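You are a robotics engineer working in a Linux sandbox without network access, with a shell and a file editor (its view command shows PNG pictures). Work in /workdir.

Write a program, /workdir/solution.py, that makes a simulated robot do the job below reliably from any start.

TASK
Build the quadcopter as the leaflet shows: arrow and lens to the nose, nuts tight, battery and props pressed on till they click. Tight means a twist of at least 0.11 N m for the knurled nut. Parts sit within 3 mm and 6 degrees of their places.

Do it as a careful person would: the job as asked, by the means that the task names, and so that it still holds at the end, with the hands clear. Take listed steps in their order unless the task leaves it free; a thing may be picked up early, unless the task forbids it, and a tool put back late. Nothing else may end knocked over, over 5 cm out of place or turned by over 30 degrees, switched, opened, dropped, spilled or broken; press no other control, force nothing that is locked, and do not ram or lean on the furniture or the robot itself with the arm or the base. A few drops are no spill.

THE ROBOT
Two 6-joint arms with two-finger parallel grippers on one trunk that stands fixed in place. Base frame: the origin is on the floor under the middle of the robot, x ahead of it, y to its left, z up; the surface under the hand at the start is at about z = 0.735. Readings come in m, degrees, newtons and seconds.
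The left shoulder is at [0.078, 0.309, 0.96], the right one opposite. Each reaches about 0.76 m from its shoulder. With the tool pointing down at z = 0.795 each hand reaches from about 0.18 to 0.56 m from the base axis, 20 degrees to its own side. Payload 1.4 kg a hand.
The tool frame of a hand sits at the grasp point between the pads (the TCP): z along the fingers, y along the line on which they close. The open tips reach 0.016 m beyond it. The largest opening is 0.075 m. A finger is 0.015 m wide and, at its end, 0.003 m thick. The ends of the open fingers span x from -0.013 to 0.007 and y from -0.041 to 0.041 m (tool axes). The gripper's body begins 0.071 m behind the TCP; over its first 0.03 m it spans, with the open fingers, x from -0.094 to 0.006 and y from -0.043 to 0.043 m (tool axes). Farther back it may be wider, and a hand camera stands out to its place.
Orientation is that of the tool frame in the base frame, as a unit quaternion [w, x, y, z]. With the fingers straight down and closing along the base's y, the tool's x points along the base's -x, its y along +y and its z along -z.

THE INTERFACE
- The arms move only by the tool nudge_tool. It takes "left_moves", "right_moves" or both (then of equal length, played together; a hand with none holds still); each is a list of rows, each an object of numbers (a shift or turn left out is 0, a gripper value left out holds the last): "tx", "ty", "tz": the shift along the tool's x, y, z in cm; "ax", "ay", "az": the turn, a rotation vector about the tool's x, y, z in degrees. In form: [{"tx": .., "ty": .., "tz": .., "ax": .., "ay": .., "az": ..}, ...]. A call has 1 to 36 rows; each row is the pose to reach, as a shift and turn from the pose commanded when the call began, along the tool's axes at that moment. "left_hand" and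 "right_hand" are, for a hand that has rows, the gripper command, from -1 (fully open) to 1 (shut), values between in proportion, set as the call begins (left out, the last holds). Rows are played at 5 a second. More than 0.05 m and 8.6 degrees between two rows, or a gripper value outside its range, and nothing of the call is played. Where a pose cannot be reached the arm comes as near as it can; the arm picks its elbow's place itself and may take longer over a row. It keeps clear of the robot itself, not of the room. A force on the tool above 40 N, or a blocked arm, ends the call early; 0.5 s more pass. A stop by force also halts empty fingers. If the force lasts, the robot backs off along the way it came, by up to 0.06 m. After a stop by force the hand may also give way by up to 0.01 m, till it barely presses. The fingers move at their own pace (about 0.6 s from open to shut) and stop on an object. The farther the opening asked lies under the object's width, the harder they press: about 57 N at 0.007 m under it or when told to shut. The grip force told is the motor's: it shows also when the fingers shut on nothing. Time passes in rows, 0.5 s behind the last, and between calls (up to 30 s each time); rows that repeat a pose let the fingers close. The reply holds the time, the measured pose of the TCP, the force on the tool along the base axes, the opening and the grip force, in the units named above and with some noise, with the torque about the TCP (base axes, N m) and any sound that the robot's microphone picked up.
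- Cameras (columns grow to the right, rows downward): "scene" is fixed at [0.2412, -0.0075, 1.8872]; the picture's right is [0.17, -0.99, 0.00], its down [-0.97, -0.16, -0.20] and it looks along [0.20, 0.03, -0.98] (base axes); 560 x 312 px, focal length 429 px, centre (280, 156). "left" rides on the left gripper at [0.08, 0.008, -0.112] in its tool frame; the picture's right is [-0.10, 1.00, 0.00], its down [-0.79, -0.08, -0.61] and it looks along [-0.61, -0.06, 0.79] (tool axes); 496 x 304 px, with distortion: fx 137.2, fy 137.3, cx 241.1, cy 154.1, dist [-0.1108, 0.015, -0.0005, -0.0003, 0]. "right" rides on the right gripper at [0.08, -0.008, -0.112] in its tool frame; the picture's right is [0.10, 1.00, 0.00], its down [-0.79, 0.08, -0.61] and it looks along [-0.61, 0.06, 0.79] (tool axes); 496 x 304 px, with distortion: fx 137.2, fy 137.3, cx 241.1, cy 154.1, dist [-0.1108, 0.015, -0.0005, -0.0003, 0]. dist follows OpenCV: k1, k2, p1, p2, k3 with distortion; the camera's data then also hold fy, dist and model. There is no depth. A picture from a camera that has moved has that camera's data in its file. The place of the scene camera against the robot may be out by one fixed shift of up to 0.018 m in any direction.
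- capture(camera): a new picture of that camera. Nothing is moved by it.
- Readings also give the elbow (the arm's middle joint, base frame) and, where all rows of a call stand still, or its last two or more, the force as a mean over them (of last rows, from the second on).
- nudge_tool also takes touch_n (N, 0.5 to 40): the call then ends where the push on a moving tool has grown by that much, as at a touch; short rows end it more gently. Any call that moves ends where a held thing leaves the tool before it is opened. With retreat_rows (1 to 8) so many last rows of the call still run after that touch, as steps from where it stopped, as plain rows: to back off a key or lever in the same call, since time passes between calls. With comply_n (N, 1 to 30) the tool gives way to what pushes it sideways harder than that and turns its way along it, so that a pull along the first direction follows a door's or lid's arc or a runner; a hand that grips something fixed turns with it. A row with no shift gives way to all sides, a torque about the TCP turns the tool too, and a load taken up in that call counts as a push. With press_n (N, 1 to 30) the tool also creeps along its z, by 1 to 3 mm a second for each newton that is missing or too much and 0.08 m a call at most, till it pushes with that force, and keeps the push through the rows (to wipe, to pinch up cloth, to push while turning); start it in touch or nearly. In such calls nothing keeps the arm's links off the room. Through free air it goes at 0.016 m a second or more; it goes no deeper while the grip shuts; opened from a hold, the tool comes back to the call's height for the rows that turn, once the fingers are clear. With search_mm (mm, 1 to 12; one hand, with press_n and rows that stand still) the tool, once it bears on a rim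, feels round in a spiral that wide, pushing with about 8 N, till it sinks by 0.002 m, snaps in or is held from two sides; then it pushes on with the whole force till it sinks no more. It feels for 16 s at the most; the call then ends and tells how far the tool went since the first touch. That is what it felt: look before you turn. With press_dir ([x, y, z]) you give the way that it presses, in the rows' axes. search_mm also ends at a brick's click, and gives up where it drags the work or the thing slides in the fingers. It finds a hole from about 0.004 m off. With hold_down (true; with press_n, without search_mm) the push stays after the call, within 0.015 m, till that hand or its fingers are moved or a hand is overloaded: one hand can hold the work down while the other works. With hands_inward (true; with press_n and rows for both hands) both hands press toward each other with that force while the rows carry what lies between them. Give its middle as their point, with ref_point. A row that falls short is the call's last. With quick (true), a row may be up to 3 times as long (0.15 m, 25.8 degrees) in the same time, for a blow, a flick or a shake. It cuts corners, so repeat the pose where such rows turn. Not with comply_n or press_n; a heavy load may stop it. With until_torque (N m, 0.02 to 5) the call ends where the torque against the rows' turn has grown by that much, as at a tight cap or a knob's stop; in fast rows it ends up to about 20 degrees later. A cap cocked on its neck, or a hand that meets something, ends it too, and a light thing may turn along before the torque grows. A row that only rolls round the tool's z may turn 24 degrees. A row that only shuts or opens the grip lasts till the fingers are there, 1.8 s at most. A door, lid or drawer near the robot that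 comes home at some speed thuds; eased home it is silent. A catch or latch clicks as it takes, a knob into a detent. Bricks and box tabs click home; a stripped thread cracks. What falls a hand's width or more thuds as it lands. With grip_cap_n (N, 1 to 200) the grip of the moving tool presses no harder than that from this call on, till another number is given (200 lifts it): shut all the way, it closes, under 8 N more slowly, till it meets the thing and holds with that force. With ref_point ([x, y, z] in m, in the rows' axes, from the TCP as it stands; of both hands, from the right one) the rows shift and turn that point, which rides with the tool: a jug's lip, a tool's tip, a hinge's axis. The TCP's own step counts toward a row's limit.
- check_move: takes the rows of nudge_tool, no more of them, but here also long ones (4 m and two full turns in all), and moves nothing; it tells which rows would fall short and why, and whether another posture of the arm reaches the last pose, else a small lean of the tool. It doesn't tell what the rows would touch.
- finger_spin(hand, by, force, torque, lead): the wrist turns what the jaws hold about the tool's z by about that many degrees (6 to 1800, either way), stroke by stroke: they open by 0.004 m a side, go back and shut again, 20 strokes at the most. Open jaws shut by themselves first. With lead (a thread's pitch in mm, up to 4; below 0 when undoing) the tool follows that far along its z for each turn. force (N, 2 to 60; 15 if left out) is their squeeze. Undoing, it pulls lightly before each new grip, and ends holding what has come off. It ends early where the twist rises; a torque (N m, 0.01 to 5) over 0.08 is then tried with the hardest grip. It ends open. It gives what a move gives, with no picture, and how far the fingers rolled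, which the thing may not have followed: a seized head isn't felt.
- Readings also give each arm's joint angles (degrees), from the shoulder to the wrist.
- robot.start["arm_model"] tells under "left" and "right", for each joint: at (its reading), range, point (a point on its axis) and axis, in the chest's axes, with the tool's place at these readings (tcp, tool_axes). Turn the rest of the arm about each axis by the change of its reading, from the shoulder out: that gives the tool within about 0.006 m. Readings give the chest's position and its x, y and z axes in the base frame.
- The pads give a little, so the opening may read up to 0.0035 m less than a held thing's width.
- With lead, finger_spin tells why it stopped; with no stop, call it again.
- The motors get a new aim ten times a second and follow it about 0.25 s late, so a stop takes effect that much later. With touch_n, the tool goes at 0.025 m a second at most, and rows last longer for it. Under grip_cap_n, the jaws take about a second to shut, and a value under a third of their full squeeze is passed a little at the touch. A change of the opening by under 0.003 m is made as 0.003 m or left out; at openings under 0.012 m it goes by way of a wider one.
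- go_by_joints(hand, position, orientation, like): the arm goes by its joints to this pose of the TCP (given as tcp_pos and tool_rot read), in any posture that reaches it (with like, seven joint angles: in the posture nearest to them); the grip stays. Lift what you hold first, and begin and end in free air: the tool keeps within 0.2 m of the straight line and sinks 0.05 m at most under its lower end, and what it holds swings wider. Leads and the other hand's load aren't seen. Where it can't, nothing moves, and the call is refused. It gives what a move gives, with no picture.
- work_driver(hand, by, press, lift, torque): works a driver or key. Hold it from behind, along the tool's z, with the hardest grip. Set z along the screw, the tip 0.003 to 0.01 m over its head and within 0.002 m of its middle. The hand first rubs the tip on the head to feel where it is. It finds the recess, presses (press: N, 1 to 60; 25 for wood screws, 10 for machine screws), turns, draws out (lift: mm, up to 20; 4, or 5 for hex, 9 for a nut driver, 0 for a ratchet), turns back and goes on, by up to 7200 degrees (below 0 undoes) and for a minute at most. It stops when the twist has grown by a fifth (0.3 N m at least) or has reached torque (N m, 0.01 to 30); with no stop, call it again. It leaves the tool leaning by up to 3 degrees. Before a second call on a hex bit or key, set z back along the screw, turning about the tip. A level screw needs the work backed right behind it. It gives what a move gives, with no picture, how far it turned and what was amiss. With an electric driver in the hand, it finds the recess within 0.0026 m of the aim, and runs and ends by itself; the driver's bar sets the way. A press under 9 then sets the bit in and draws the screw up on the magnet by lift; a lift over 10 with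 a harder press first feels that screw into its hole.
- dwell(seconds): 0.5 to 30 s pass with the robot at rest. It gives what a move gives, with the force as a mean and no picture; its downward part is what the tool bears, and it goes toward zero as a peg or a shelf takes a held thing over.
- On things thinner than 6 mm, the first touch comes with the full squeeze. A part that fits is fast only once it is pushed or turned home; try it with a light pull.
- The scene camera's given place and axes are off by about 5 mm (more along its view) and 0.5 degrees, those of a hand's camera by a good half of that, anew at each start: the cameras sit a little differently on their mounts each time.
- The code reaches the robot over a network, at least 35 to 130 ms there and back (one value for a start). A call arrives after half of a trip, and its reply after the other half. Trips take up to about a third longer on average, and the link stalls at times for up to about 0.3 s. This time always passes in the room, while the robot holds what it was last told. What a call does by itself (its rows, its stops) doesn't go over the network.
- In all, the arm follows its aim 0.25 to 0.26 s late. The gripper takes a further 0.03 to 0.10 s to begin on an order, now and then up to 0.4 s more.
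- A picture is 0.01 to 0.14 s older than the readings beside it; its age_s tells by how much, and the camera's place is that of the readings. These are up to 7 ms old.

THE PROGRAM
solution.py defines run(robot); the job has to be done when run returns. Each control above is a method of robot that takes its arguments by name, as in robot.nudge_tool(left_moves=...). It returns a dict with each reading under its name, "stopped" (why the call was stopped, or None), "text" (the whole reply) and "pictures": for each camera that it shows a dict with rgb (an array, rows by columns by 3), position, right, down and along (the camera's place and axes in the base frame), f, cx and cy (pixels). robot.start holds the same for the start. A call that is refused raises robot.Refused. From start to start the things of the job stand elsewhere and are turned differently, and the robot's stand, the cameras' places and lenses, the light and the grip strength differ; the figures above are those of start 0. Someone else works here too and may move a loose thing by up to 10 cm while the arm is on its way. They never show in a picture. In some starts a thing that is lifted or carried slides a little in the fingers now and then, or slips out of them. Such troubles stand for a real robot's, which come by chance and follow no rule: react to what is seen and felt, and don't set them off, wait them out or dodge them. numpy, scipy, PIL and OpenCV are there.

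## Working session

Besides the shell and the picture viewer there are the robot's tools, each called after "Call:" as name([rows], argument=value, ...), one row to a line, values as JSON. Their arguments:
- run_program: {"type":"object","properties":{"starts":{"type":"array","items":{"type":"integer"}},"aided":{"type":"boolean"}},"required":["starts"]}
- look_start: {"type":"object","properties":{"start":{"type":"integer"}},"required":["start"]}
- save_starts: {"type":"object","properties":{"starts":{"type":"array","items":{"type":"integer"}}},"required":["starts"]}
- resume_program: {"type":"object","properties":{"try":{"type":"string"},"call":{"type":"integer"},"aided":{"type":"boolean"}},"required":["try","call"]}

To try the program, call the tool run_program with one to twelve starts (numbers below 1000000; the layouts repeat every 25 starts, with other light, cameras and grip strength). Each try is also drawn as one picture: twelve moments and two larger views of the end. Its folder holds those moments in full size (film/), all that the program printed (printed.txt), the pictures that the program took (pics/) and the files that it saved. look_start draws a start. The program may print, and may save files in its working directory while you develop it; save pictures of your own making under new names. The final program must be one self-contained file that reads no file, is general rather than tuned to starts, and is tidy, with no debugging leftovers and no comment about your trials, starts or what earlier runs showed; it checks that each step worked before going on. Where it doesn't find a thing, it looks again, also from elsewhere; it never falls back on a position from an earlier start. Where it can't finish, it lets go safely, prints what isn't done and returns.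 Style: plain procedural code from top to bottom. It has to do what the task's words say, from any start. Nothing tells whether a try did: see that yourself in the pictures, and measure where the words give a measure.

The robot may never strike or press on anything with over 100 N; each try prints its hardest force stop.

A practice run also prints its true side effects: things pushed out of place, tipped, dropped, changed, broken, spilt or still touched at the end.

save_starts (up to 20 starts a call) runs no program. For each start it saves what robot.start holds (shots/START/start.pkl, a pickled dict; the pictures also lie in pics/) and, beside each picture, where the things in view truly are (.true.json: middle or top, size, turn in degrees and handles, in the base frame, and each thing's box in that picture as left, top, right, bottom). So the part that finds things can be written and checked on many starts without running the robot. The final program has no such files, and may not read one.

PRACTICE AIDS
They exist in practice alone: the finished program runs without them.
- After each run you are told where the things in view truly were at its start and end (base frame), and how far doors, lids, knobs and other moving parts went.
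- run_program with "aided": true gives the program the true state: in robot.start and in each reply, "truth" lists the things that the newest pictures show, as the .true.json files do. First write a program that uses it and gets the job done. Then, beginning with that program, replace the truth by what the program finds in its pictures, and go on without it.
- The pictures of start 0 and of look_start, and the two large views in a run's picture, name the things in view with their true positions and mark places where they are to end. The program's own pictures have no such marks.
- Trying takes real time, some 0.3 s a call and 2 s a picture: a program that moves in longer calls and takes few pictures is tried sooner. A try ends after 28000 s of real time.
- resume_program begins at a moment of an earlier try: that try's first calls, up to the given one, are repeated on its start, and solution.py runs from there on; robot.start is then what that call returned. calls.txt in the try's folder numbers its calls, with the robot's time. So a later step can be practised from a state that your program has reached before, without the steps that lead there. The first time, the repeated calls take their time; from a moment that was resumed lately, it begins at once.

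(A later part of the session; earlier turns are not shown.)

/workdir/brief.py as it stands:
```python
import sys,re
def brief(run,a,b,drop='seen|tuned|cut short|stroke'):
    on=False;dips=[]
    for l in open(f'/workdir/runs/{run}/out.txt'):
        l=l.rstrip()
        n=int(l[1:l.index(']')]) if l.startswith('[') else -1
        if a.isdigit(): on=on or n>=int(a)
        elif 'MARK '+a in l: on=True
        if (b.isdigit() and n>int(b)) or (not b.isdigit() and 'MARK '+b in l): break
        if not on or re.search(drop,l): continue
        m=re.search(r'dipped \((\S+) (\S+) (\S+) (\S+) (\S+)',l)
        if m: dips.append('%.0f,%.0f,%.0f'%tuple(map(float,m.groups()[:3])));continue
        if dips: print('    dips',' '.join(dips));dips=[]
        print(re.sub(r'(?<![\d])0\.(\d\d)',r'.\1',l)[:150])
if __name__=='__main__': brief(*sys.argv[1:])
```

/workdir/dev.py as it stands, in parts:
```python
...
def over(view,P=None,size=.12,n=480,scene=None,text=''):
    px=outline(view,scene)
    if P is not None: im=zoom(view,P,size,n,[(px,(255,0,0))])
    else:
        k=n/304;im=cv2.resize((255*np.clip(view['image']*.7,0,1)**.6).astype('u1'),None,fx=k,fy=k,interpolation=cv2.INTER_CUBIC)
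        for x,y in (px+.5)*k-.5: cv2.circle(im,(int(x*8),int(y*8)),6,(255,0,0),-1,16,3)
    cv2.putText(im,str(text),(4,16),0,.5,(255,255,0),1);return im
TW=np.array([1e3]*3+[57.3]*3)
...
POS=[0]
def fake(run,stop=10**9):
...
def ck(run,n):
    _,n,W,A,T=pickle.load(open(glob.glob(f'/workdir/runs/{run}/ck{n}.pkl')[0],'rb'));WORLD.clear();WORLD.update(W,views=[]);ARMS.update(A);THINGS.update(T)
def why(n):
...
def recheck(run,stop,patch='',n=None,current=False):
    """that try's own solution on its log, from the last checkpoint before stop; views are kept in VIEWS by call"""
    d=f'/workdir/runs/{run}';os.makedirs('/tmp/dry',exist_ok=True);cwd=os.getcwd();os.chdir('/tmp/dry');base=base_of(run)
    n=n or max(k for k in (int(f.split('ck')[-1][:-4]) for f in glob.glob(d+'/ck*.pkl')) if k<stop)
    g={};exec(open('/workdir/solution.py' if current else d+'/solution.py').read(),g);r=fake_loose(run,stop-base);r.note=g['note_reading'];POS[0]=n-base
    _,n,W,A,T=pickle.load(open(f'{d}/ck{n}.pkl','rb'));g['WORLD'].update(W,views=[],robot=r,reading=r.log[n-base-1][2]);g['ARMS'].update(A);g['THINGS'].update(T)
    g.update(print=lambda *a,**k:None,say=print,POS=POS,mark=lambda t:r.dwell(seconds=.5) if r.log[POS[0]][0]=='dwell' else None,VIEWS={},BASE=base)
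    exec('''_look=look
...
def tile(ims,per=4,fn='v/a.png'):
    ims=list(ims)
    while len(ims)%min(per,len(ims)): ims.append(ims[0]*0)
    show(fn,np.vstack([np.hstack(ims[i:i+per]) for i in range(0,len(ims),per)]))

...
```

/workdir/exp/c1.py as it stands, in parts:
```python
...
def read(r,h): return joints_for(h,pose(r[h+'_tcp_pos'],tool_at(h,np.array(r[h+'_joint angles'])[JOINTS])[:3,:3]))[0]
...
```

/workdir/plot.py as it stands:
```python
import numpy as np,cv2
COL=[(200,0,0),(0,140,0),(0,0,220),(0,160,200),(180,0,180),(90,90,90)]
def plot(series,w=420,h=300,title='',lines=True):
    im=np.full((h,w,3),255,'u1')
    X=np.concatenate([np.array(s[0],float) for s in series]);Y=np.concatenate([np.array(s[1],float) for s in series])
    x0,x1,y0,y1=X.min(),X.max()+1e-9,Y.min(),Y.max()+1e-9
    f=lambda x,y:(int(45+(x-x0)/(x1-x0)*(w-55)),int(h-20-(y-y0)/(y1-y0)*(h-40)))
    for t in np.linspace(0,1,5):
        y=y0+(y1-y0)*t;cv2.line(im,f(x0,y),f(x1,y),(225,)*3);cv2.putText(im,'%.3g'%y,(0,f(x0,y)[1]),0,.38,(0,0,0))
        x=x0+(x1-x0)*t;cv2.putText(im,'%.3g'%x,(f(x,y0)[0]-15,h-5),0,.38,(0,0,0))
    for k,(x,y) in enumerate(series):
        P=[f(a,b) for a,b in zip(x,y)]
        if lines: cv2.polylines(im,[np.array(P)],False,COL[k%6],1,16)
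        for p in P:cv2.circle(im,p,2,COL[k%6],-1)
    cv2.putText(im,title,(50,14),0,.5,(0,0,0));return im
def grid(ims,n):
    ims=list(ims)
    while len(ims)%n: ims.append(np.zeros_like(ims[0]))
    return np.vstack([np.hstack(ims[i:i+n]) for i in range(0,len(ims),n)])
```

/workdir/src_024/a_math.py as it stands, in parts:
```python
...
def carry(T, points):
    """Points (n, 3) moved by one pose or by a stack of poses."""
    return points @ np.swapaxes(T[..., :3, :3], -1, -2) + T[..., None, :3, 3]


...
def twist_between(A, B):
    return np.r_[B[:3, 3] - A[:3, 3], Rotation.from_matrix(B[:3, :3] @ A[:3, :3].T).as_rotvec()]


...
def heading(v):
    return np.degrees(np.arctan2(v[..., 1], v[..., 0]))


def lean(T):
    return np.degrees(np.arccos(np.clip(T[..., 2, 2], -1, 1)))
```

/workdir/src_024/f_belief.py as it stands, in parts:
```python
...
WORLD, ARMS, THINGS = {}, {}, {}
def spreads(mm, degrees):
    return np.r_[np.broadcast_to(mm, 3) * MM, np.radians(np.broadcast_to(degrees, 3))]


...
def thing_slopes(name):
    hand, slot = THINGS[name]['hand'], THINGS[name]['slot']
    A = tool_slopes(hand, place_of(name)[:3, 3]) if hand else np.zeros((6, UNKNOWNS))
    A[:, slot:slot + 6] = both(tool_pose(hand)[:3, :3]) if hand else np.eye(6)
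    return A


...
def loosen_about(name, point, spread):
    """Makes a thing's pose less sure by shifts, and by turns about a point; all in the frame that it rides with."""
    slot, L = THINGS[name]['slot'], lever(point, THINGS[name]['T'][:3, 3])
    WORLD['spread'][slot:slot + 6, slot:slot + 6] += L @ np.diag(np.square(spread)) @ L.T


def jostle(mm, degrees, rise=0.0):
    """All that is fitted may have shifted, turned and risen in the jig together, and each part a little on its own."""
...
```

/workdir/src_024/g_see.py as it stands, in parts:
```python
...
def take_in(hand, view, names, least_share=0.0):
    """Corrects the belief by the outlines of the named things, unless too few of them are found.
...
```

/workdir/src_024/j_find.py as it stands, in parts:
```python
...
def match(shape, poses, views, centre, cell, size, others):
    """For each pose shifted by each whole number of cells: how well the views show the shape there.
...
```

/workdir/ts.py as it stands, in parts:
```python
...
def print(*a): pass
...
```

View /workdir/v/a.png

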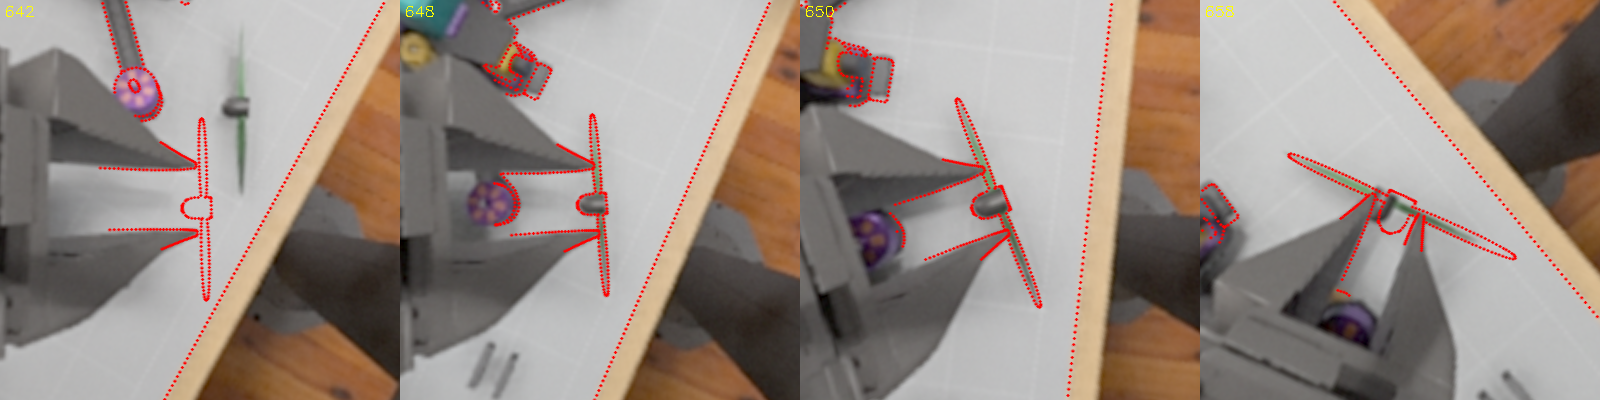

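```bash
cd /workdir && python3 brief.py 024_start117 347 395 'tuned|cut short|stroke' | head -40; cat > /tmp/a.py <<'E'
exec(open('dev.py').read())
g=recheck('024_start117',380,n=347);V=g['VIEWS'];print(list(V))
ims=[]
for k in list(V)[:8]:
    T=V[k]['scene'].get('deck',(0,None))[1]
    if T is not None: print(k,T[:3,3]*1e3,heading(T[:3,0]),lean(T));P=T[:3,3]+[0,0,.02]
    ims.append(over(V[k],P,.2,400,text=k))
tile(ims[:8],4)
r=fake('024_start117')
for i in range(347,358):
    n,k,rep=r.log[i]
    print(i+1,n,{a:b for a,b in k.items() if 'moves' not in a},[rep.get(x) for x in('right_tcp_pos','right_opening','right_grip_force','right_wrist_force')] if n!='capture' else '')
print(-WORLD['stand'][:2,3])
E
timeout 500 python3 /tmp/a.py
```

```text
[347] MARK deck t=794 real=1397
[347] PLAN deck right False 2 4.7 19.0 25 25
[349] there? 195 .75 .71 ((.71 .52 (.42 .51)))
[352] down (-.62 1.9 -1.2 -.08 -.06 .35) (1.6 .11 .02) gap 16.0 (10.8 55 69 30 92 5.1)
[355] deck is not between the fingers
[359] PLAN deck right False 2 4.7 19.0 25 25
[361] there? 197 .77 .69 ((.68 .25 (.19 .24)))
[364] down (-1.3 -.71 -3.2 -.08 .46 .16) (-1.3 .59 .48) gap 16.0 (3.7 57 66 31 89 -2.5)
[365] down (-1.1 -.91 -1.2 -.11 .25 -.07) (-1.1 -.31 .18) gap 16.0 (3.6 57 66 32 88 -2.7)
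[368] deck is not between the fingers
[372] PLAN deck right False 2 5.1 19.0 45 45
[374] there? 204 .73 .56 ((.57 .05 (.32 .03)))
[377] down (-.92 -.80 -3.4 .02 .25 -.06) (-1.0 .79 .19) gap 16.0 (9.4 46 96 -7.8 88 -3.0)
[378] down (.26 -.68 -.03 -.05 .24 .02) (-.50 -.00 .19) gap 16.0 (9.4 46 97 -8.5 88 -2.9)
[381] deck is not between the fingers
[385] PLAN deck right False 2 5.2 19.0 45 45
[387] there? 204 .80 .53 ((.53 .27 (.03 .20)))
[390] down (1.1 -.47 .58 -.04 -.15 .11) (-.30 .40 .10) gap 16.0 (.86 50 89 -2.8 77 -14.3)
[393] deck is not between the fingers
[349, 351, 357, 359, 361, 363, 370, 372, 374, 376]
349 [  51.64 -206.76   -0.28] -87.52930335669426 0.19364020661356476
351 [  51.68 -206.78   -0.29] -87.53418964637555 0.200139167225513
361 [  64.12 -210.28   -0.02] -86.43001686667584 0.018483460253096384
363 [  64.1  -210.27   -0.05] -86.39663092453044 0.06771791152351446
348 nudge_tool {'right_hand': 0.06666666666666654} [[0.5854, -0.2026, 0.8439], 0.0348, 0.1, [0.4, 0.3, -0.3]]
349 capture {'camera': 'right'} 
350 nudge_tool {} [[0.5862, -0.2007, 0.806], 0.0348, 0.1, [0.7, -0.1, -0.5]]
351 capture {'camera': 'right'} 
352 nudge_tool {} [[0.5861, -0.2014, 0.7851], 0.0348, 0.1, [1.6, 0.1, 0.0]]
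353 nudge_tool {'right_hand': 1.0, 'grip_cap_n': 10} [[0.5858, -0.2013, 0.7847], 0.0, 11.1, [1.5, -0.7, 0.6]]
354 nudge_tool {'grip_cap_n': 200, 'right_hand': 1} [[0.5858, -0.2013, 0.7847], 0.0, 10.3, [0.4, 0.2, 0.3]]
355 nudge_tool {} [[0.5878, -0.2009, 0.8225], 0.0, 10.7, [0.8, -0.4, -0.1]]
356 nudge_tool {} [[0.6021, -0.25, 0.8543], 0.0, 10.2, [2.1, 1.0, 0.4]]
357 capture {'camera': 'right'} 
358 nudge_tool {} [[0.5941, -0.2167, 0.8509], 0.0, 10.2, [-2.2, -0.3, -0.5]]
[ 0.56 -0.02]
```

View /workdir/v/a.png

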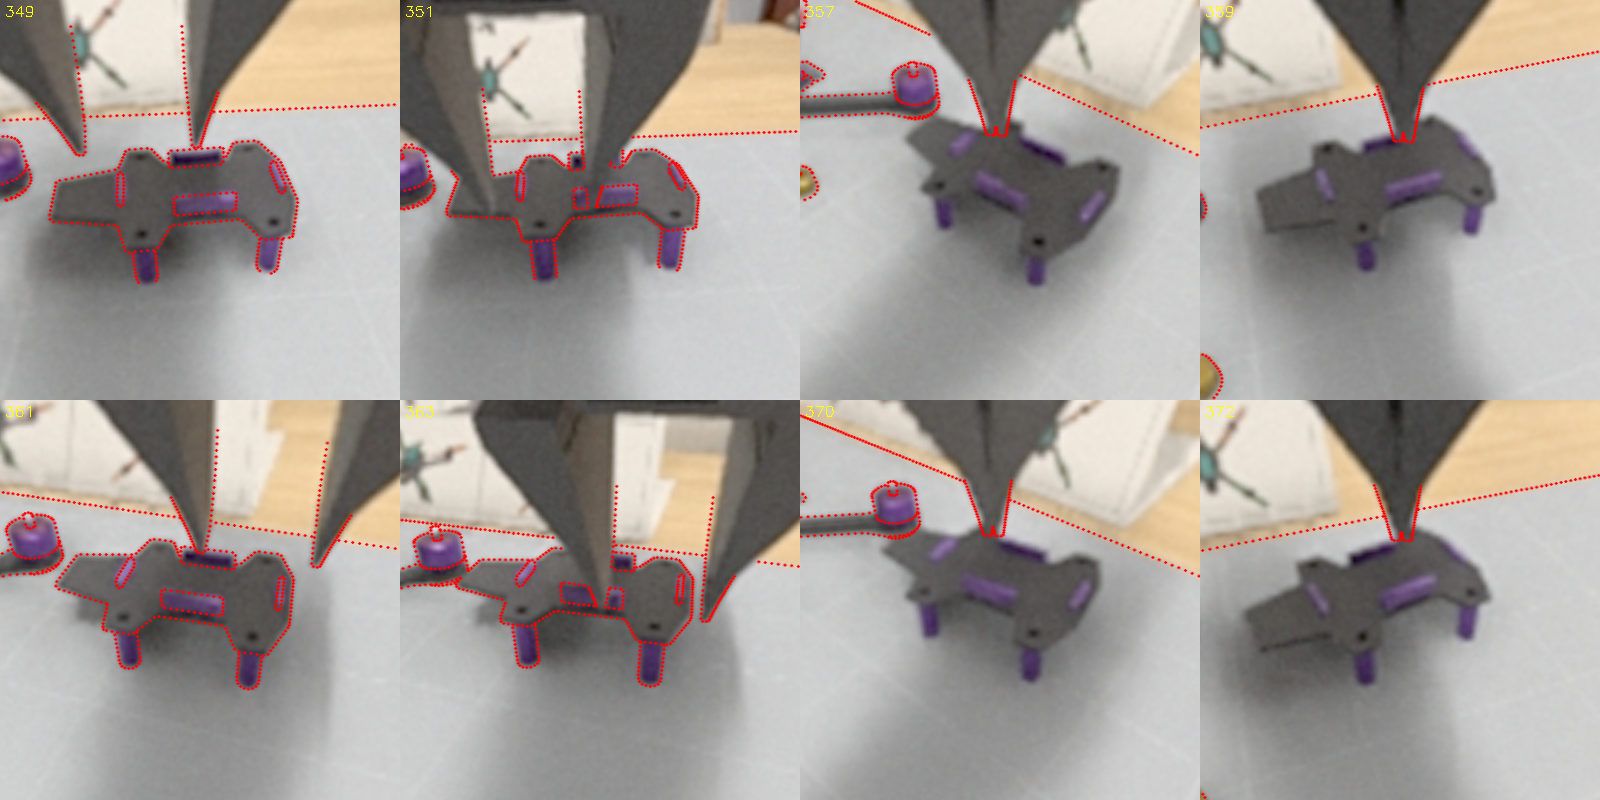

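```bash
cd /workdir && python3 brief.py 024_start120 40 190 'tuned|cut short|stroke|seen|down|there' | head -40; cat > /tmp/a.py <<'E'
exec(open('dev.py').read())
ck('024_start120',182)
print(-WORLD['stand'][:2,3],heading(WORLD['stand'][:3,0]))
for n,t in THINGS.items(): print(n,t['T'][:3,3]*1e3,round(heading(t['T'][:3,0])),round(lean(t['T'])),t['placed'])
why('arm 4')
for h in ARMS: print(ARMS[h]['errors'][:18])
E
python3 /tmp/a.py
```

```text
[40] MARK arm 1 t=112 real=272
[40] PLAN battery right False 2 6.9 32 50 50
[51] lifted (50 .74 .46) (.27 .12 .22 .11 .01 .78) 32 (.09 .71)
[56] PLAN arm 1 left (-29 29) 1 5.4 28 40 40
[67] lifted (111 .66 .86) (.87 -.44 -.45 .53 .21 .17) 27 (1.5 1.00)
[69] over (109 .88 .31) (620 .80 1.7) (-5.2 -4.1 21 .29 .56 -.93) (32 43 81 28 118 39)
    dips 4,-1,1 6,-2,1 -2,1,-7
[96] seated? 106 .80 (-.52 -.92 .10 .45 -.52 -.15)
[97] MARK arm 2 t=239 real=459
[97] PLAN arm 2 left False 2 3.9 16.0 9.9 10.0
[106] lifted (148 .67 .90) (-.77 .04 -.12 -.29 .02 .08) 15.0 (.27 .23)
[111] PLAN arm 2 right (-29 -29) 1 2.6 16.0 45 45
[121] lifted (111 .62 .14) (-.24 .31 -.16 -.36 -.09 -.25) 15.0 (2.1 .45)
[123] over (85 .72 1.5) (554 .78 3.5) (.35 -4.6 26 -.21 -.06 -.55) (18.9 44 85 12.1 72 -18.4)
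    dips -1,-0,-6
[137] seated? 124 .69 (-.13 -.34 -.92 -.52 -.02 -.77)
[138] MARK arm 3 t=334 real=603
[138] PLAN arm 3 left False 2 8.8 16.0 .08 .00
[148] lifted (83 .97 4.3) (.94 -.15 .13 .19 .02 -.14) 15.0 (1.6 .21)
[153] PLAN arm 3 right (29 -29) 1 7.4 28 55 55
[164] lifted (144 .77 3.3) (.29 -.16 -.76 -.75 -.95 -.06) 27 (1.2 1.3)
[166] over (100 .79 4.0) (661 .86 7.8) (-4.1 -7.2 14.3 -.61 1.4 -.69) (12.4 75 32 24 77 -10.5)
    dips -0,-0,-3 -0,0,-8
[181] seated? 126 .87 (-1.0 -.21 -.23 .01 -.06 -.73)
[182] MARK arm 4 t=442 real=758
[182] NOPLAN arm 4 None
[187] NOPLAN arm 4 None
[188] MARK end t=481 real=814
[190] Not done: arm 4, clamp, driver, camera, autopilot, deck, nut 1, nut 2, nut 3, nut 4, battery, green prop 1, green prop 2, orange prop 1, orange 
[190] real 817 s cpu 88 s
[ 0.63 -0.02] -0.4300917342575942
frame [ 0.06 -0.92  0.12] 0 0 True
arm 1 [-28.88  27.67   2.96] 135 0 True
arm 2 [-28.65 -30.18   2.89] -136 0 True
arm 3 [ 28.69 -29.94   2.88] -46 0 True
arm 4 [-46.42 286.51  -0.02] 90 0 False
clamp [-140.72  200.04    9.14] 0 1 False
driver [-191.65   39.11   -0.08] 4 0 False
camera [ 61.68 300.76  -0.04] -152 0 False
autopilot [ 16.97 141.71  -0.03] -171 0 False
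deck [  30.43 -428.     -0.04] -28 0 False
nut 1 [-150.48  -30.34    0.03] -1 0 False
nut 2 [-113.35  -15.31   -0.01] 0 0 False
nut 3 [-198.78  -48.32    0.06] -1 0 False
nut 4 [-209.97 -308.87   -0.  ] 46 0 False
battery [ -12.12 -258.58    0.01] 11 0 False
green prop 1 [-129.24 -355.38    0.  ] -90 1 False
green prop 2 [-116.63 -138.71    7.44] 17 89 False
orange prop 1 [ -85.52 -216.33    7.31] -179 89 False
orange prop 2 [-175.19 -355.51   -0.03] 90 1 False
arm 4 [-46.42 286.51  -0.02] 90 0 1670
left pick 110 104 seats 0 0 | 
right pick 0 0 seats 2 0 | 
[-0.38 -0.09 -0.07 -2.18  0.57  0.21 -0.01  0.01 -0.02 -0.02  0.01  0.    0.    0.07  0.01  0.11  0.04 -0.  ]
[ 0.4   0.11 -0.42 -2.81  0.21  0.04 -0.1  -0.08  0.05  0.03 -0.11 -0.11  0.    0.09 -0.08  0.28  0.08 -0.01]
```

```bash
cd /workdir && grep -E "MARK" runs/024_start114/out.txt runs/024_start121/out.txt runs/024_start116/out.txt | sed 's/runs.024_start//; s/out.txt://' | awk '{printf "%s | ", $0} END{print ""}' | sed 's/MARK //g'; awk -F'[][]' '$2>=790 && $2<=900' runs/024_start114/out.txt | grep -v tuned | cut -c1-130 | head -70
```

```text
114/[39] arm 1 t=106 real=269 | 114/[93] arm 2 t=238 real=463 | 114/[137] arm 3 t=341 real=614 | 114/[178] arm 4 t=438 real=746 | 114/[206] clamp t=502 real=835 | 114/[239] driver t=576 real=951 | 114/[264] camera t=627 real=1044 | 114/[302] autopilot t=710 real=1145 | 114/[326] deck t=760 real=1253 | 114/[369] nut 1 t=854 real=1390 | 114/[676] nut 2 t=1653 real=5402 | 114/[758] nut 3 t=1929 real=6172 | 114/[1753] nut 4 t=4234 real=15080 | 114/[1842] battery t=4539 real=15906 | 114/[1874] green prop 1 t=4606 real=16012 | 114/[1943] orange prop 1 t=4736 real=16317 | 114/[1975] green prop 2 t=4806 real=16435 | 114/[2020] orange prop 2 t=4902 real=16592 | 114/[2090] end t=5071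 real=16824 | 121/[40] arm 1 t=110 real=257 | 121/[111] arm 2 t=280 real=482 | 121/[156] arm 3 t=389 real=641 | 121/[195] arm 4 t=473 real=792 | 121/[247] clamp t=601 real=973 | 121/[281] driver t=670 real=1176 | 121/[303] camera t=714 real=1254 | 121/[330] autopilot t=774 real=1335 | 121/[376] deck t=876 real=1537 | 121/[405] nut 1 t=936 real=1677 | 121/[523] nut 2 t=1328 real=3506 | 121/[854] nut 3 t=2230 real=7199 | 121/[953] nut 4 t=2601 real=8607 | 121/[1183] battery t=3245 real=10890 | 121/[1217] green prop 1 t=3316 real=11012 | 121/[1531] orange prop 1 t=3882 real=13036 | 121/[1596] green prop 2 t=4022 real=13327 | 121/[1638] orange prop 2 t=4112 real=13509 | 121/[1675] end t=4184 real=13672 | 116/[40] arm 1 t=113 real=261 | 116/[108] arm 2 t=278 real=546 | 116/[135] arm 3 t=337 real=648 | 116/[162] arm 4 t=393 real=741 | 116/[207] clamp t=498 real=883 | 116/[240] driver t=567 real=1028 | 116/[266] camera t=620 real=1109 | 116/[291] autopilot t=673 real=1210 | 116/[312] deck t=712 real=1303 | 116/[342] nut 1 t=783 real=1413 | 116/[397] nut 2 t=960 real=1959 | 116/[468] nut 3 t=1200 real=2607 | 116/[543] nut 4 t=1407 real=3357 | 116/[617] battery t=1597 real=3931 | 116/[643] green prop 1 t=1650 real=4022 | 116/[715] orange prop 1 t=1791 real=4341 | 116/[775] green prop 2 t=1896 real=4672 | 116/[811] orange prop 2 t=1963 real=4860 | 116/[854] end t=2067 real=5063 | 
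[790]   back (-3.1 -1.7 -1.8)
[791] stroke 269 90 (-1.5 -1.8 -1.7) (-3.1 0.85 1.1) 16.3 19.4 -1.00
[792]   back (-3.8 -0.93 -1.6)
[793] stroke 359 90 (-2.0 -2.0 -1.3) (-3.4 2.1 0.76) 16.0 20.0 -0.90
[794]   back (-3.9 -0.78 -1.9)
[795] stroke 449 90 (-2.0 -1.9 -1.7) (-2.7 1.8 1.9) 16.0 18.9 -0.80
[796]   back (-3.6 -1.0 -0.77)
[797] stroke 539 90 (-1.6 -1.6 -0.71) (-3.6 1.7 1.4) 15.9 14.2 -0.85
[798]   back (-4.1 -1.2 -1.5)
[799] stroke 629 89 (-1.8 -2.3 -1.9) (-2.8 1.2 2.2) 15.3 12.0 -1.2
[800]   back (-3.9 0.12 -1.3)
[801] stroke 718 90 (-2.2 -1.7 -1.6) (-4.1 2.3 2.0) 15.3 10.1 -0.89
[802]   back (-3.3 -1.4 -2.2)
[803] stroke 807 90 (-1.8 -2.2 -2.4) (-4.7 2.4 1.0) 15.3 10.8 -0.96
[804]   back (-3.7 -0.59 -1.5)
[805] stroke 897 89 (-2.1 -1.7 -1.6) (-4.4 2.3 1.3) 15.3 9.8 -1.1
[806]   back (-4.3 -0.81 -0.66)
[807] stroke 986 90 (-2.1 -1.8 -0.78) (-2.7 2.1 0.76) 15.3 10.2 -1.1
[808]   back (-4.5 -0.40 -1.9)
[809] stroke 1076 89 (-2.1 -1.8 -1.3) (-3.0 2.0 1.7) 15.3 9.9 -1.1
[810]   back (-3.0 -0.99 -1.00)
[811] stroke 1165 89 (-1.5 -1.9 -0.78) (-3.0 2.0 1.1) 15.3 10.2 -1.2
[812]   back (-4.1 -0.71 -1.7)
[813] stroke 1254 90 (-1.9 -1.9 -1.5) (-3.1 1.3 0.96) 15.3 10.0 -0.84
[814]   back (-4.0 -0.19 -1.5)
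[815] stroke 1344 89 (-1.9 -2.0 -1.5) (-2.8 1.4 1.5) 15.3 10.5 -1.1
[816]   back (-4.0 -0.27 -1.2)
[817] stroke 1434 90 (-2.4 -2.1 -1.4) (-3.5 1.3 0.76) 15.3 9.7 -1.1
[818]   back (-3.3 -1.2 -1.6)
[819] stroke 1523 90 (-1.5 -2.1 -1.7) (-4.2 1.8 1.9) 15.3 10.2 -1.1
[820]   back (-4.1 -0.24 -1.0)
[821] stroke 1613 90 (-2.1 -1.8 -1.5) (-4.6 1.7 2.3) 15.3 9.8 -1.1
[822]   back (-4.0 -1.2 -0.37)
[823] stroke 1703 90 (-2.2 -1.8 -0.20) (-3.0 1.5 1.5) 14.7 50 -0.58
[824]   back (-3.9 -0.32 -1.6)
[825] stroke 1792 90 (-2.2 -2.1 -1.2) (-2.1 2.4 1.7) 14.7 50 -0.95
[826]   back (-3.3 -1.3 -1.4)
[827] stroke 1882 90 (-2.0 -1.7 -1.8) (-5.5 2.5 2.3) 14.7 50 -0.63
[828]   back (-4.0 -0.61 -0.56)
[829] stroke 1972 90 (-2.0 -1.7 -0.39) (-3.4 2.4 1.7) 14.7 50 -0.82
[830]   back (-3.5 -2.0 -1.1)
[831] stroke 2061 90 (-1.6 -1.8 -0.89) (-4.2 2.5 2.3) 14.7 50 -0.77
[832]   back (-4.4 -0.19 -0.95)
[833] TEXT stopped in row 8 (left hand): the torque grew by the amount asked; the commanded pose is now the measured one
[833] cut short: stopped in row 8 (left hand): the torque grew by the amount asked; the commanded pose is now the measured one
[834] stroke 2151 9.9 (-3.7 0.48 -0.21) (-0.01 -0.40 0.30) 14.7 50 -0.14
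[835]   resists? 6.6 1.3 (-0.42 -1.8 0.91 -2.4 -2.1 -2.1) (-0.18 -0.06 0.29) (-1.5 -0.48 -0.01)
[838]   back (0.72 -1.1 0.87)
[839] TEXT stopped in row 8 (left hand): the torque grew by the amount asked; the commanded pose is now the measured one
[839] cut short: stopped in row 8 (left hand): the torque grew by the amount asked; the commanded pose is now the measured one
[840] stroke 2161 17.4 (-0.86 -1.0 -0.38) (-2.9 2.0 2.0) 14.7 50 0.05
[841]   resists? 6.7 0.78 (-0.32 1.6 -1.3 0.93 -2.2 -1.5) (0.10 0.01 0.23) (-1.7 -0.28 -0.52)
[843]   back (0.63 2.0 1.8)
[844] TEXT stopped in row 5 (left hand): the torque grew by the amount asked; the commanded pose is now the measured one
[844] cut short: stopped in row 5 (left hand): the torque grew by the amount asked; the commanded pose is now the measured one
[845] stroke 2179 3.8 (1.7 0.53 2.8) (0.50 0.09 -0.19) 15.7 50 0.09
[846]   resists? 7.4 0.25 (-0.09 -1.7 0.73 -0.97 -1.4 -0.98) (-0.08 0.02 0.14) (1.1 -1.3 0.22)
[848]   back (0.73 -0.90 1.4)
[849] TEXT stopped in row 11 (left hand): the torque grew by the amount asked; the commanded pose is now the measured one
[849] cut short: stopped in row 11 (left hand): the torque grew by the amount asked; the commanded pose is now the measured one
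[850] stroke 2183 29 (-0.20 -1.0 0.12) (-1.3 0.82 1.3) 14.7 50 0.09
[851]   resists? 6.8 0.77 (-0.38 1.5 -0.71 0.24 -2.3 -1.5) (0.06 -0.22 0.36) (-5.3 0.98 0.84)
[853]   back (-0.07 2.0 1.3)
[854] TEXT stopped in row 5 (left hand): the torque grew by the amount asked; the commanded pose is now the measured one
[854] cut short: stopped in row 5 (left hand): the torque grew by the amount asked; the commanded pose is now the measured one
[855] stroke 2211 2.8 (0.79 0.67 2.4) (1.7 -0.83 -1.7) 15.6 50 0.00
[856]   resists? 6.9 0.62 (-0.19 -1.9 0.91 -1.1 -1.9 -1.4) (-0.04 -0.03 0.23) (1.3 -0.72 -0.18)
[858]   back (1.0 -0.86 2.0)
[859] TEXT stopped in row 4 (left hand): the torque grew by the amount asked; the commanded pose is now the measured one
[859] cut short: stopped in row 4 (left hand): the torque grew by the amount asked; the commanded pose is now the measured one
```

```bash
cd /workdir && ls runs/024_start116 runs/024_start116/film | head -50; ls runs/024_start116/pics | tail -3; cat > /tmp/a.py <<'E'
exec(open('dev.py').read())
for s in (111,112,113,114,115,116,121):
    run='024_start%d'%s
    n=max(int(f.split('ck')[-1][:-4]) for f in glob.glob(f'runs/{run}/ck*.pkl'));ck(run,n)
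    F=THINGS['frame']['T'];out='%d frame %s %.1f |'%(s,(F[:2,3]*1e3).round(1),heading(F[:3,0]))
    for k,t in THINGS.items():
        if t['kind'] in('arm','clamp','deck','driver','autopilot','camera'):
            d=twist_between(F@t['seat'],t['T'])*TW;out+=' %s %.1f/%.1f'%(k[:3],np.linalg.norm(d[:2]),d[5])
    print(out)
E
python3 /tmp/a.py
```

```text
runs/024_start116:
calls.txt
ck108.pkl
ck135.pkl
ck162.pkl
ck207.pkl
ck240.pkl
ck266.pkl
ck291.pkl
ck312.pkl
ck342.pkl
ck397.pkl
ck40.pkl
ck468.pkl
ck543.pkl
ck617.pkl
ck643.pkl
ck715.pkl
ck775.pkl
ck811.pkl
ck854.pkl
film
film.png
log.pkl
out.txt
pics
printed.txt
solution.py

runs/024_start116/film:
00_0s.png
01_53s.png
02_130s.png
03_214s.png
04_343s.png
05_476s.png
06_731s.png
07_955s.png
08_1179s.png
09_1452s.png
10_1700s.png
11_2073s.png
903_left.png
916_left.json
916_left.png
111 frame [-0.6 -0.7] 0.5 | arm 0.7/-2.7 arm 0.2/1.5 arm 0.9/-0.6 arm 0.8/-0.9 cla 0.2/-0.6 dri 0.3/-0.8 cam 1.4/0.5 aut 0.5/-0.3 dec 0.9/-0.7
112 frame [-0.5 -0.7] -1.1 | arm 0.6/1.1 arm 0.4/-0.3 arm 0.7/2.0 arm 0.5/2.5 cla 0.2/-0.4 dri 0.3/-0.5 cam 0.5/-1.0 aut 0.1/-0.4 dec 0.4/-0.9
113 frame [-0.3 -1.1] -0.3 | arm 0.8/-2.3 arm 0.3/-1.8 arm 0.7/2.7 arm 0.6/1.4 cla 0.4/-0.3 dri 0.1/-0.3 cam 0.6/-1.3 aut 0.3/-0.8 dec 0.3/-0.2
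114 frame [-0.5 -0.6] -2.0 | arm 0.8/-0.6 arm 0.3/1.3 arm 0.4/-1.2 arm 0.8/-0.4 cla 0.1/-0.1 dri 0.2/-0.4 cam 0.7/-0.5 aut 0.4/-0.7 dec 0.5/-0.9
115 frame [-0.5 -1.1] 0.1 | arm 0.8/3.0 arm 0.7/2.8 arm 0.1/1.8 arm 0.2/0.5 cla 0.4/-0.1 dri 0.1/-0.4 cam 0.7/-0.4 aut 0.3/-0.4 dec 0.7/-0.4
116 frame [-0.2 -0.7] -1.8 | arm 0.3/-1.9 arm 0.3/-0.1 arm 0.5/0.8 arm 0.5/1.9 cla 0.4/-0.0 dri 0.2/-0.1 cam 0.6/0.5 aut 0.1/-0.1 dec 0.6/-0.2
121 frame [ 0.  -0.1] 1.8 | arm 0.7/2.0 arm 0.7/3.2 arm 1.0/2.7 arm 1.2/2.8 cla 1.1/0.3 dri 0.2/0.4 cam 0.6/-0.1 aut 0.2/0.1 dec 0.7/0.0
```

```bash
cd /workdir && cat > /tmp/nuts.py <<'E'
import re,sys,glob
for f in sorted(glob.glob('runs/02[1-9]_*/out.txt')):
    cur=None;st=False
    for l in open(f):
        w=l.split()
        if len(w)<2: continue
        if w[1]=='MARK':
            if cur and ('T' in cur or '!' in cur) and len(sys.argv)>1 and re.search(sys.argv[1],f): print(cur[:230])
            cur=f.split('/')[1][:3]+'_'+f.split('start')[1][:-8]+' n'+w[3] if w[2]=='nut' else None
        if cur is None: continue
        if w[1]=='round': cur+=' t%s'%w[4]
        if w[1]=='TEXT' and 'torque' in l: st=True
        if w[1]=='stroke':
            if st: cur+=' T%s+%.0f'%(w[2],float(w[3]))
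            last=st;st=False
        if w[1]=='resists?': cur+=('' if last else ' !')+'(%s)'%w[3]
E
python3 /tmp/nuts.py 024
```

```text
Traceback (most recent call last):
  File "/tmp/nuts.py", line 14, in <module>
    if st: cur+=' T%s+%.0f'%(w[2],float(w[3]))
                                  ~~~~~^^^^^^
ValueError: could not convert string to float: '(-3.7'
```

```bash
cd /workdir && cat > /tmp/a.py <<'E'
exec(open('dev.py').read())
import re
for s in (111,112,113,115,116,121):
    run='024_start%d'%s;out=str(s)
    for l in open(f'runs/{run}/out.txt'):
        m=re.match(r'\[(\d+)\] MARK (clamp|nut 1|battery|orange prop 1|end)',l)
        if m:
            ck(run,int(m[1]));F=THINGS['frame']['T']
            out+=' | %s F%.1f '%(m[2][:3],heading(F[:3,0]))+' '.join('%.1f'%(twist_between(F@t['seat'],t['T'])*TW)[5] for k,t in THINGS.items() if t['kind']=='arm')
    print(out)
E
python3 /tmp/a.py; cat > /tmp/nuts.py <<'E'
import re,sys,glob
for f in sorted(glob.glob('runs/02[1-9]_*/out.txt')):
    if not re.search(sys.argv[1],f): continue
    cur=None;st=False
    for l in open(f):
        w=l.split()
        if len(w)<2: continue
        if w[1]=='MARK':
            if cur: print(cur[:200])
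            cur=f.split('start')[1][:-8]+' n'+w[3] if w[2]=='nut' else None
        if cur is None: continue
        if w[1]=='round': cur+=' t%s'%w[4]
        if w[1]=='TEXT' and 'torque' in l: st=True
        if w[1]=='stroke':
            if st: cur+=' %s+%.0f'%(w[2],float(w[3]))
            last=st;st=False
        if w[1]=='resists?': cur+=('' if last else ' !')+'(%s)'%w[3]
E
sed -i 's/float(w\[3\]))/float(w[3]))/' /tmp/nuts.py; grep -m2 "stroke" runs/024_start114/out.txt;  python3 /tmp/nuts.py 024 2>&1 | head -50
```

```text
111 | cla F0.3 -0.0 -0.1 0.5 0.8 | nut F0.4 -0.1 -0.4 -0.1 1.2 | bat F-2.3 -2.9 0.2 2.9 -0.4 | ora F-0.9 -2.4 0.6 -0.3 -0.2 | end F0.5 -2.7 1.5 -0.6 -0.9
112 | cla F-0.4 0.9 0.6 0.5 0.3 | nut F0.4 -0.5 -0.6 -0.8 -0.5 | bat F-2.3 1.4 -0.7 2.4 2.4 | ora F-2.0 1.6 -0.3 2.8 2.7 | end F-1.1 1.1 -0.3 2.0 2.5
113 | cla F-0.0 -0.3 -0.9 -0.4 -0.0 | nut F0.5 -1.4 -1.5 -1.1 -0.6 | bat F-1.7 -2.2 -1.4 2.5 2.2 | ora F-1.8 -1.9 -1.7 2.7 2.3 | end F-0.3 -2.3 -1.8 2.7 1.4
115 | cla F0.4 -0.2 1.2 0.8 -0.3 | nut F0.0 0.0 2.3 1.7 0.2 | bat F-2.2 3.4 2.9 2.2 0.8 | ora F-1.4 3.2 2.8 2.0 0.7 | end F0.1 3.0 2.8 1.8 0.5
116 | cla F0.7 -2.2 -1.7 -0.2 0.1 | nut F0.5 -1.9 -1.1 -0.0 0.7 | bat F-2.4 -1.6 -0.3 0.7 1.9 | ora F-2.5 -1.4 0.1 1.0 2.3 | end F-1.8 -1.9 -0.1 0.8 1.9
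121 | cla F1.0 -0.3 -0.9 -0.3 0.0 | nut F1.6 -1.2 -1.3 -0.9 -0.6 | bat F-2.1 1.2 2.2 0.8 2.2 | ora F1.2 1.9 2.3 3.1 1.3 | end F1.8 2.0 3.2 2.7 2.8
[397] stroke 0 90 (0.15 1.1 2.2) (-2.8 -1.1 0.47) 15.3 9.2 0.43
[399] stroke 90 90 (-0.69 -0.66 -0.05) (-3.1 -2.5 0.07) 15.3 9.6 0.37
110 n1 t10.0 1983+154(1.3) 2137+3(1.1) 2140+13(2.0) 2152+1(2.2)
110 n2 t10.0 1983+137(1.6) 2120+9(1.8)
110 n3 t0.00 2070+110(1.7) 2180+3(0.86) 2183+4(2.0) 2188+1(2.3)
110 n4 t5.0 2026+167(1.8) 2193+2(2.3)
111 n1 t10.0 1987+152(1.5) 2139+4(-0.24) 2143+3(1.7) 2147+3(0.29) 2150+5(2.0) 2154+2(0.93) 2157+8(1.6) 2164+3(1.2) 2167+10(2.1) 2177+3(1.0) 2180+7(1.6) 2187+3(1.1) t10.0 t10.0 2190+2(1.3) 2192+12(1.7)
111 n2 t15.0 t15.0 t15.0 t15.0 t15.0 2020+155(0.91) 2174+19(1.8) 2193+9(2.1)
111 n3 t5.0 2027+141(1.4) 2168+13(1.5)
111 n4 t10.0 2153+9(1.2) 2162+3(0.79) 2164+4(1.9) 2169+0(2.8)
112 n1 t30 t30 2046+103(0.70) 2150+12(1.3) 2161+3(1.6) 2165+1(0.66) 2166+10(2.0) 2176+1(1.3) 2177+16(2.1) 2193+0(1.3)
112 n2 t35 2104+71(1.8) 2174+21(1.6)
112 n3 t10.0 1982+184(1.1) 2167+11(1.5) 2178+2(2.4)
112 n4 t15.0 t15.0 2042+131(0.98) 2174+2(0.58) 2176+6(1.0) 2182+2(1.4) 2184+1(2.4)
113 n1 t25 t25 t25 t25 2139+33(0.92) 2172+1(0.73) 2173+6(1.4) 2179+1(1.4)
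113 n2 t30 2111+55(1.2) 2166+12(1.1) 2178+10(1.9) 2188+1(0.65) 2189+16(2.1) 2205+-0(-0.48) 2204+2(0.34) 2207+1(1.3) 2207+2(0.50) 2210+-0(-0.48) 2209+2(0.42) 2211+1(1.4) 2212+1(0.57) 2213+0(1.3) 2213+2
113 n3 t10.0 1980+174(1.2) 2154+4(1.9) 2158+0(2.5)
113 n4 t10.0 t10.0 t10.0 2420+16(1.8) 2437+2(2.1)
114 n1 t50 2082+84(0.39) 2166+3(0.60) 2169+8(0.85) 2177+15(0.97) 2192+16(1.1) 2208+23(1.3) 2231+2(-0.48) 2233+26(1.1) 2259+2(0.50) 2261+1(0.30) 2262+1(0.51) 2263+0(0.74) 2263+1(0.80) 2264+1(0.60) 2265
114 n2 t35 2108+78(0.96) 2186+0(1.5) 2187+3(1.7)
114 n3 t55 2151+10(1.3) 2161+17(0.78) 2179+4(0.25) 2183+29(0.77) 2211+3(0.62) 2214+5(0.69) 2219+2(0.72) 2222+0(0.98) 2222+1(0.84) 2223+2(0.81) 2225+1(0.80) 2226+0(0.85) 2226+1(1.1) 2227+0(1.1) 2227+2(
114 n4 t35 2107+98(1.0) 2205+15(1.4) 2221+15(1.7)
115 n1 t30 2130+27(0.75) 2157+18(0.94) 2175+7(1.2) 2182+1(1.5) 2182+2(0.10) 2185+1(1.7) 2185+2(0.92) 2187+1(1.8) 2188+1(1.8)
115 n2 t40 2097+104(1.0) 2201+2(0.66) 2202+11(1.6) 2213+1(1.0) 2214+17(1.8) 2232+1(1.5)
115 n3 t10.0 t10.0 2202+61(1.0) 2263+3(1.7) 2266+12(1.8)
115 n4 t25 t25 t25 2110+120(1.2) 2230+2(1.5) 2232+6(-0.09) 2237+1(1.7) 2238+6(-0.29) 2245+1(1.5) 2246+8(-0.34) 2253+2(1.7) 2256+7(-0.06) 2263+2(1.6) 2264+6(0.35) 2270+7(2.0) 2277+7(0.76) 2284+10(1.8) 
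116 n1 t10.0 1979+139(1.6) 2118+12(1.9)
116 n2 t25 2134+47(1.4) 2181+7(1.6)
116 n3 t5.0 2026+147(1.6) 2173+4(0.51) 2177+3(2.4) 2180+3(0.80) 2183+2(2.2) 2185+2(1.5)
116 n4 t10.0 1980+190(1.1) 2171+4(0.69) 2175+3(1.8) 2178+2(1.2) 2180+9(2.5) 2189+1(2.6)
121 n1 t40 2101+99(0.66) 2199+20(1.5) 2219+1(0.46) 2220+19(1.5) 2238+1(0.97) 2239+4(0.36) 2243+1(1.0) 2244+4(1.3) 2248+2(1.4) 2250+3(1.8)
121 n2 t55 2076+81(-0.13) 2157+0(0.79) 2157+6(0.71) 2163+13(0.89) 2176+3(0.03) 2179+19(1.3) 2198+2(0.19) 2201+1(0.65) 2201+1(0.38) 2202+1(0.17) 2203+1(0.33) 2205+1(0.28) 2206+25(1.0) 2231+1(0.71) 2232
121 n3 t45 2189+73(1.1) 2262+1(1.1) 2263+1(1.2) 2263+3(1.5) 2266+6(1.6)
121 n4 t55 2175+68(0.88) 2242+4(0.48) 2246+0(0.72) 2246+2(1.1) 2248+10(1.2) 2258+2(1.2) 2260+14(1.1) 2275+8(1.3) 2283+19(1.2) 2302+12(1.3) 2314+2(0.29) 2316+12(1.1) 2329+2(0.27) 2331+12(1.4) 2344+2(0.
```

```bash
cd /workdir && cat > yaws.py <<'E'
# arms' yaw against the frame, measured anew in each picture
exec(open('dev.py').read())
import re
run=sys.argv[1];marks=[(int(m[1]),m[2]) for m in re.finditer(r'\[(\d+)\] MARK (.*) t=',open(f'runs/{run}/out.txt').read())]
patch='''
_look2=look
def look(hand):
    v=_look2(hand);keep=copy.deepcopy((WORLD['stand'],WORLD['spread'],ARMS,THINGS))
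    arms=[n for n,t in THINGS.items() if t['kind']=='arm' and t['placed']]
    jostle(.5,1)
    for n in arms: loosen_about(n,carry(THINGS[n]['T'],np.array([[-.0097,0,0]]))[0],spreads((.2,.2,0),(0,0,2)))
    fixed=['board']+[n for n,t in THINGS.items() if t['placed']]
    take_in(hand,dict(v),fixed,.4);F=THINGS['frame']['T'];out=[]
    for n in arms:
        A=thing_slopes(n)[5]-thing_slopes('frame')[5];sd=57.3*np.sqrt(A@WORLD['spread']@A)
        out.append('%5.1f'%(twist_between(F@THINGS[n]['seat'],THINGS[n]['T'])*TW)[5] if sd<.8 else '    -')
    RES.append((POS[0],'F %4.1f |'%heading(F[:3,0])+''.join(out)))
    WORLD['stand'],WORLD['spread']=keep[:2]
    for k in ARMS: ARMS[k].update(keep[2][k])
    for k in THINGS: THINGS[k].update(keep[3][k])
    return v
RES=[]
'''
for (a,name),(b,_) in zip(marks,marks[1:]):
    if re.search(sys.argv[2],name):
        g=recheck(run,b,patch,n=a);R=g['RES']
        print(run[-3:],'%-14s'%name,'   '.join('%d %s'%r for r in [R[i] for i in sorted({min(3,len(R)-1),len(R)-2,len(R)-1})]),flush=True)
print([tuple((t['seat'][:2,3]*1e3).round()) for t in THINGS.values() if t['kind']=='arm'],[tuple((t['seat'][:2,3]*1e3).round()) for t in THINGS.values() if t['kind']=='nut'])
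E
(timeout 550 python3 yaws.py 024_start116 'clamp|deck|nut|battery|prop 2' > /tmp/y1.txt 2>&1 &) ; timeout 550 python3 yaws.py 024_start112 'clamp|deck|nut|battery|green prop 2' ; cat /tmp/y1.txt
```

```text
112 clamp          259 F -0.5 |  1.1  0.7 -0.0  0.2   261 F -0.7 |  1.1  0.9  0.1  0.2   271 F -0.2 |  0.6  0.4 -0.5 -0.3
112 deck           378 F  0.1 | -0.4 -0.5 -0.7 -0.3   387 F  0.2 | -0.3 -0.6 -0.8 -0.5   400 F  0.6 | -0.8 -1.0 -1.1 -0.9
112 nut 1          412 F  0.5 | -0.6 -1.0 -1.3 -0.9   463 F -1.3 |  0.3 -1.4  2.5  2.5   509 F -2.2 |  1.2 -1.1  2.3  2.4
112 nut 2          521 F -2.5 |  1.4 -1.4    -  2.8   532 F -1.9 |  1.1 -1.2  2.1  2.5   586 F -2.3 |  1.5 -0.7    -  2.9
112 nut 3          598 F -2.5 |  1.7    -  2.8  2.8   608 F -1.9 |  1.1 -0.4  2.5  2.3   645 F -2.5 |  1.6    -  2.8  2.6
112 nut 4          657 F -2.4 |  1.7 -0.6  2.9  2.6   670 F -1.6 |  1.1 -0.6  2.2    -   723 F -2.5 |  1.8 -0.5  2.7  2.7
112 battery        735 F -2.3 |  1.6 -0.6  2.8  2.5   737 F -2.3 |  1.6 -0.4  2.7  2.5   749 F -2.2 |  1.7 -0.4  2.9  2.7
112 green prop 2   842 F -1.6 |  1.1    -    -  2.4   855 F -1.0 |  0.6    -  1.6  1.8   872 F -1.3 |  0.8    -  1.7  2.5
[(np.float64(-29.0), np.float64(29.0)), (np.float64(29.0), np.float64(29.0)), (np.float64(-29.0), np.float64(-29.0)), (np.float64(29.0), np.float64(-29.0))] [(np.float64(29.0), np.float64(-29.0)), (np.float64(29.0), np.float64(29.0)), (np.float64(-29.0), np.float64(-29.0)), (np.float64(-29.0), np.float64(29.0))]
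116 clamp          218 F  0.6 | -1.8 -1.4 -0.1  0.4   228 F  0.7 | -1.9 -1.5 -0.2  0.3   239 F  0.4 | -1.7 -1.1  0.1  0.6
116 deck           325 F  0.3 | -1.9 -1.0  0.2  0.9   327 F  0.4 | -2.0 -1.3 -0.0  0.7   341 F  0.5 | -1.9 -1.1 -0.2  0.6
116 nut 1          354 F  0.4 | -1.6 -1.3 -0.1  0.8   364 F  0.8 | -2.1 -1.2  0.0  0.4   396 F -2.3 | -1.8 -0.4  0.0  2.1
116 nut 2          409 F -2.4 | -1.6 -0.4 -0.1  2.0   419 F -2.2 | -1.7 -0.7 -0.1  2.1   467 F -2.5 | -1.4 -0.2 -0.1  1.8
116 nut 3          479 F -2.2 | -1.8    - -0.4  1.9   488 F -2.0 | -1.6 -0.2 -0.2  1.7   542 F -2.2 | -1.6 -0.3  0.8  1.7
```

```bash
cd /workdir && sed -i 's/^print(\[tuple.*$/print([[(int(round(t["seat"][0,3]*1e3)),int(round(t["seat"][1,3]*1e3))) for t in THINGS.values() if k in t["kind"] and t.get("seat") is not None] for k in ("arm","prop")])/' yaws.py; (timeout 570 python3 yaws.py 024_start121 'battery|prop' > /tmp/y1.txt 2>&1 &) ; timeout 570 python3 yaws.py 024_start111 'battery|prop' ; cat /tmp/y1.txt
```

```text
111 battery        744 F -2.4 | -3.1  0.3  3.0 -0.2   746 F -2.4 | -3.1  0.2  2.9 -0.2   760 F -2.3 | -2.9  0.4  3.2 -0.0
111 green prop 1   776 F -1.8 | -2.9    -    - -0.9   1282 F -1.6 | -2.9    -  0.4    -   1294 F -1.8 | -2.7    -  0.4    -
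111 orange prop 1  1335 F -0.9 | -2.5    -    -    -   1337 F -0.8 | -2.5    -    -    -   1357 F -1.2 | -2.6    -    -    -
111 green prop 2   1369 F -1.3 | -2.4  0.8    - -0.6   1371 F -1.4 |    -    -    - -0.6   1382 F -1.3 | -2.3  1.0    - -1.0
111 orange prop 2  1397 F -1.8 |    -  1.7    -    -   1596 F -0.5 |    -  2.7    - -0.6   1611 F  0.9 |    -  1.3    -    -
[[(29, -29), (-29, 29), (29, 29), (-29, -29)], [(95, 95), (-95, -95), (95, -95), (-95, 95)]]
121 battery        1199 F -2.4 |  1.5  2.8  2.1  2.2   1201 F -2.4 |  1.6  2.8  2.0  2.1   1216 F -2.3 |  1.8  2.9  2.1  2.3
Traceback (most recent call last):
  File "/workdir/yaws.py", line 26, in <module>
    g=recheck(run,b,patch,n=a);R=g['RES']
  File "<string>", line 114, in recheck
  File "<string>", line 2294, in build
  File "<string>", line 2250, in fit
  File "<string>", line 2201, in fasten
  File "<string>", line 1997, in insert
  File "<string>", line 4, in look
  File "<string>", line 3, in look
  File "<string>", line 1113, in look
  File "<string>", line 138, in capture
  File "<string>", line 633, in note_reading
  File "<string>", line 633, in <genexpr>
AttributeError: 'str' object has no attribute 'get'
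116 orange prop 2  815 F -1.9 |    - -0.8    -  1.8   821 F -1.9 |    - -0.6    -  1.8
[(np.float64(29.0), np.float64(29.0)), (np.float64(29.0), np.float64(-29.0)), (np.float64(-29.0), np.float64(29.0)), (np.float64(-29.0), np.float64(-29.0))] [(np.float64(29.0), np.float64(29.0)), (np.float64(29.0), np.float64(-29.0)), (np.float64(-29.0), np.float64(29.0)), (np.float64(-29.0), np.float64(-29.0))]
```

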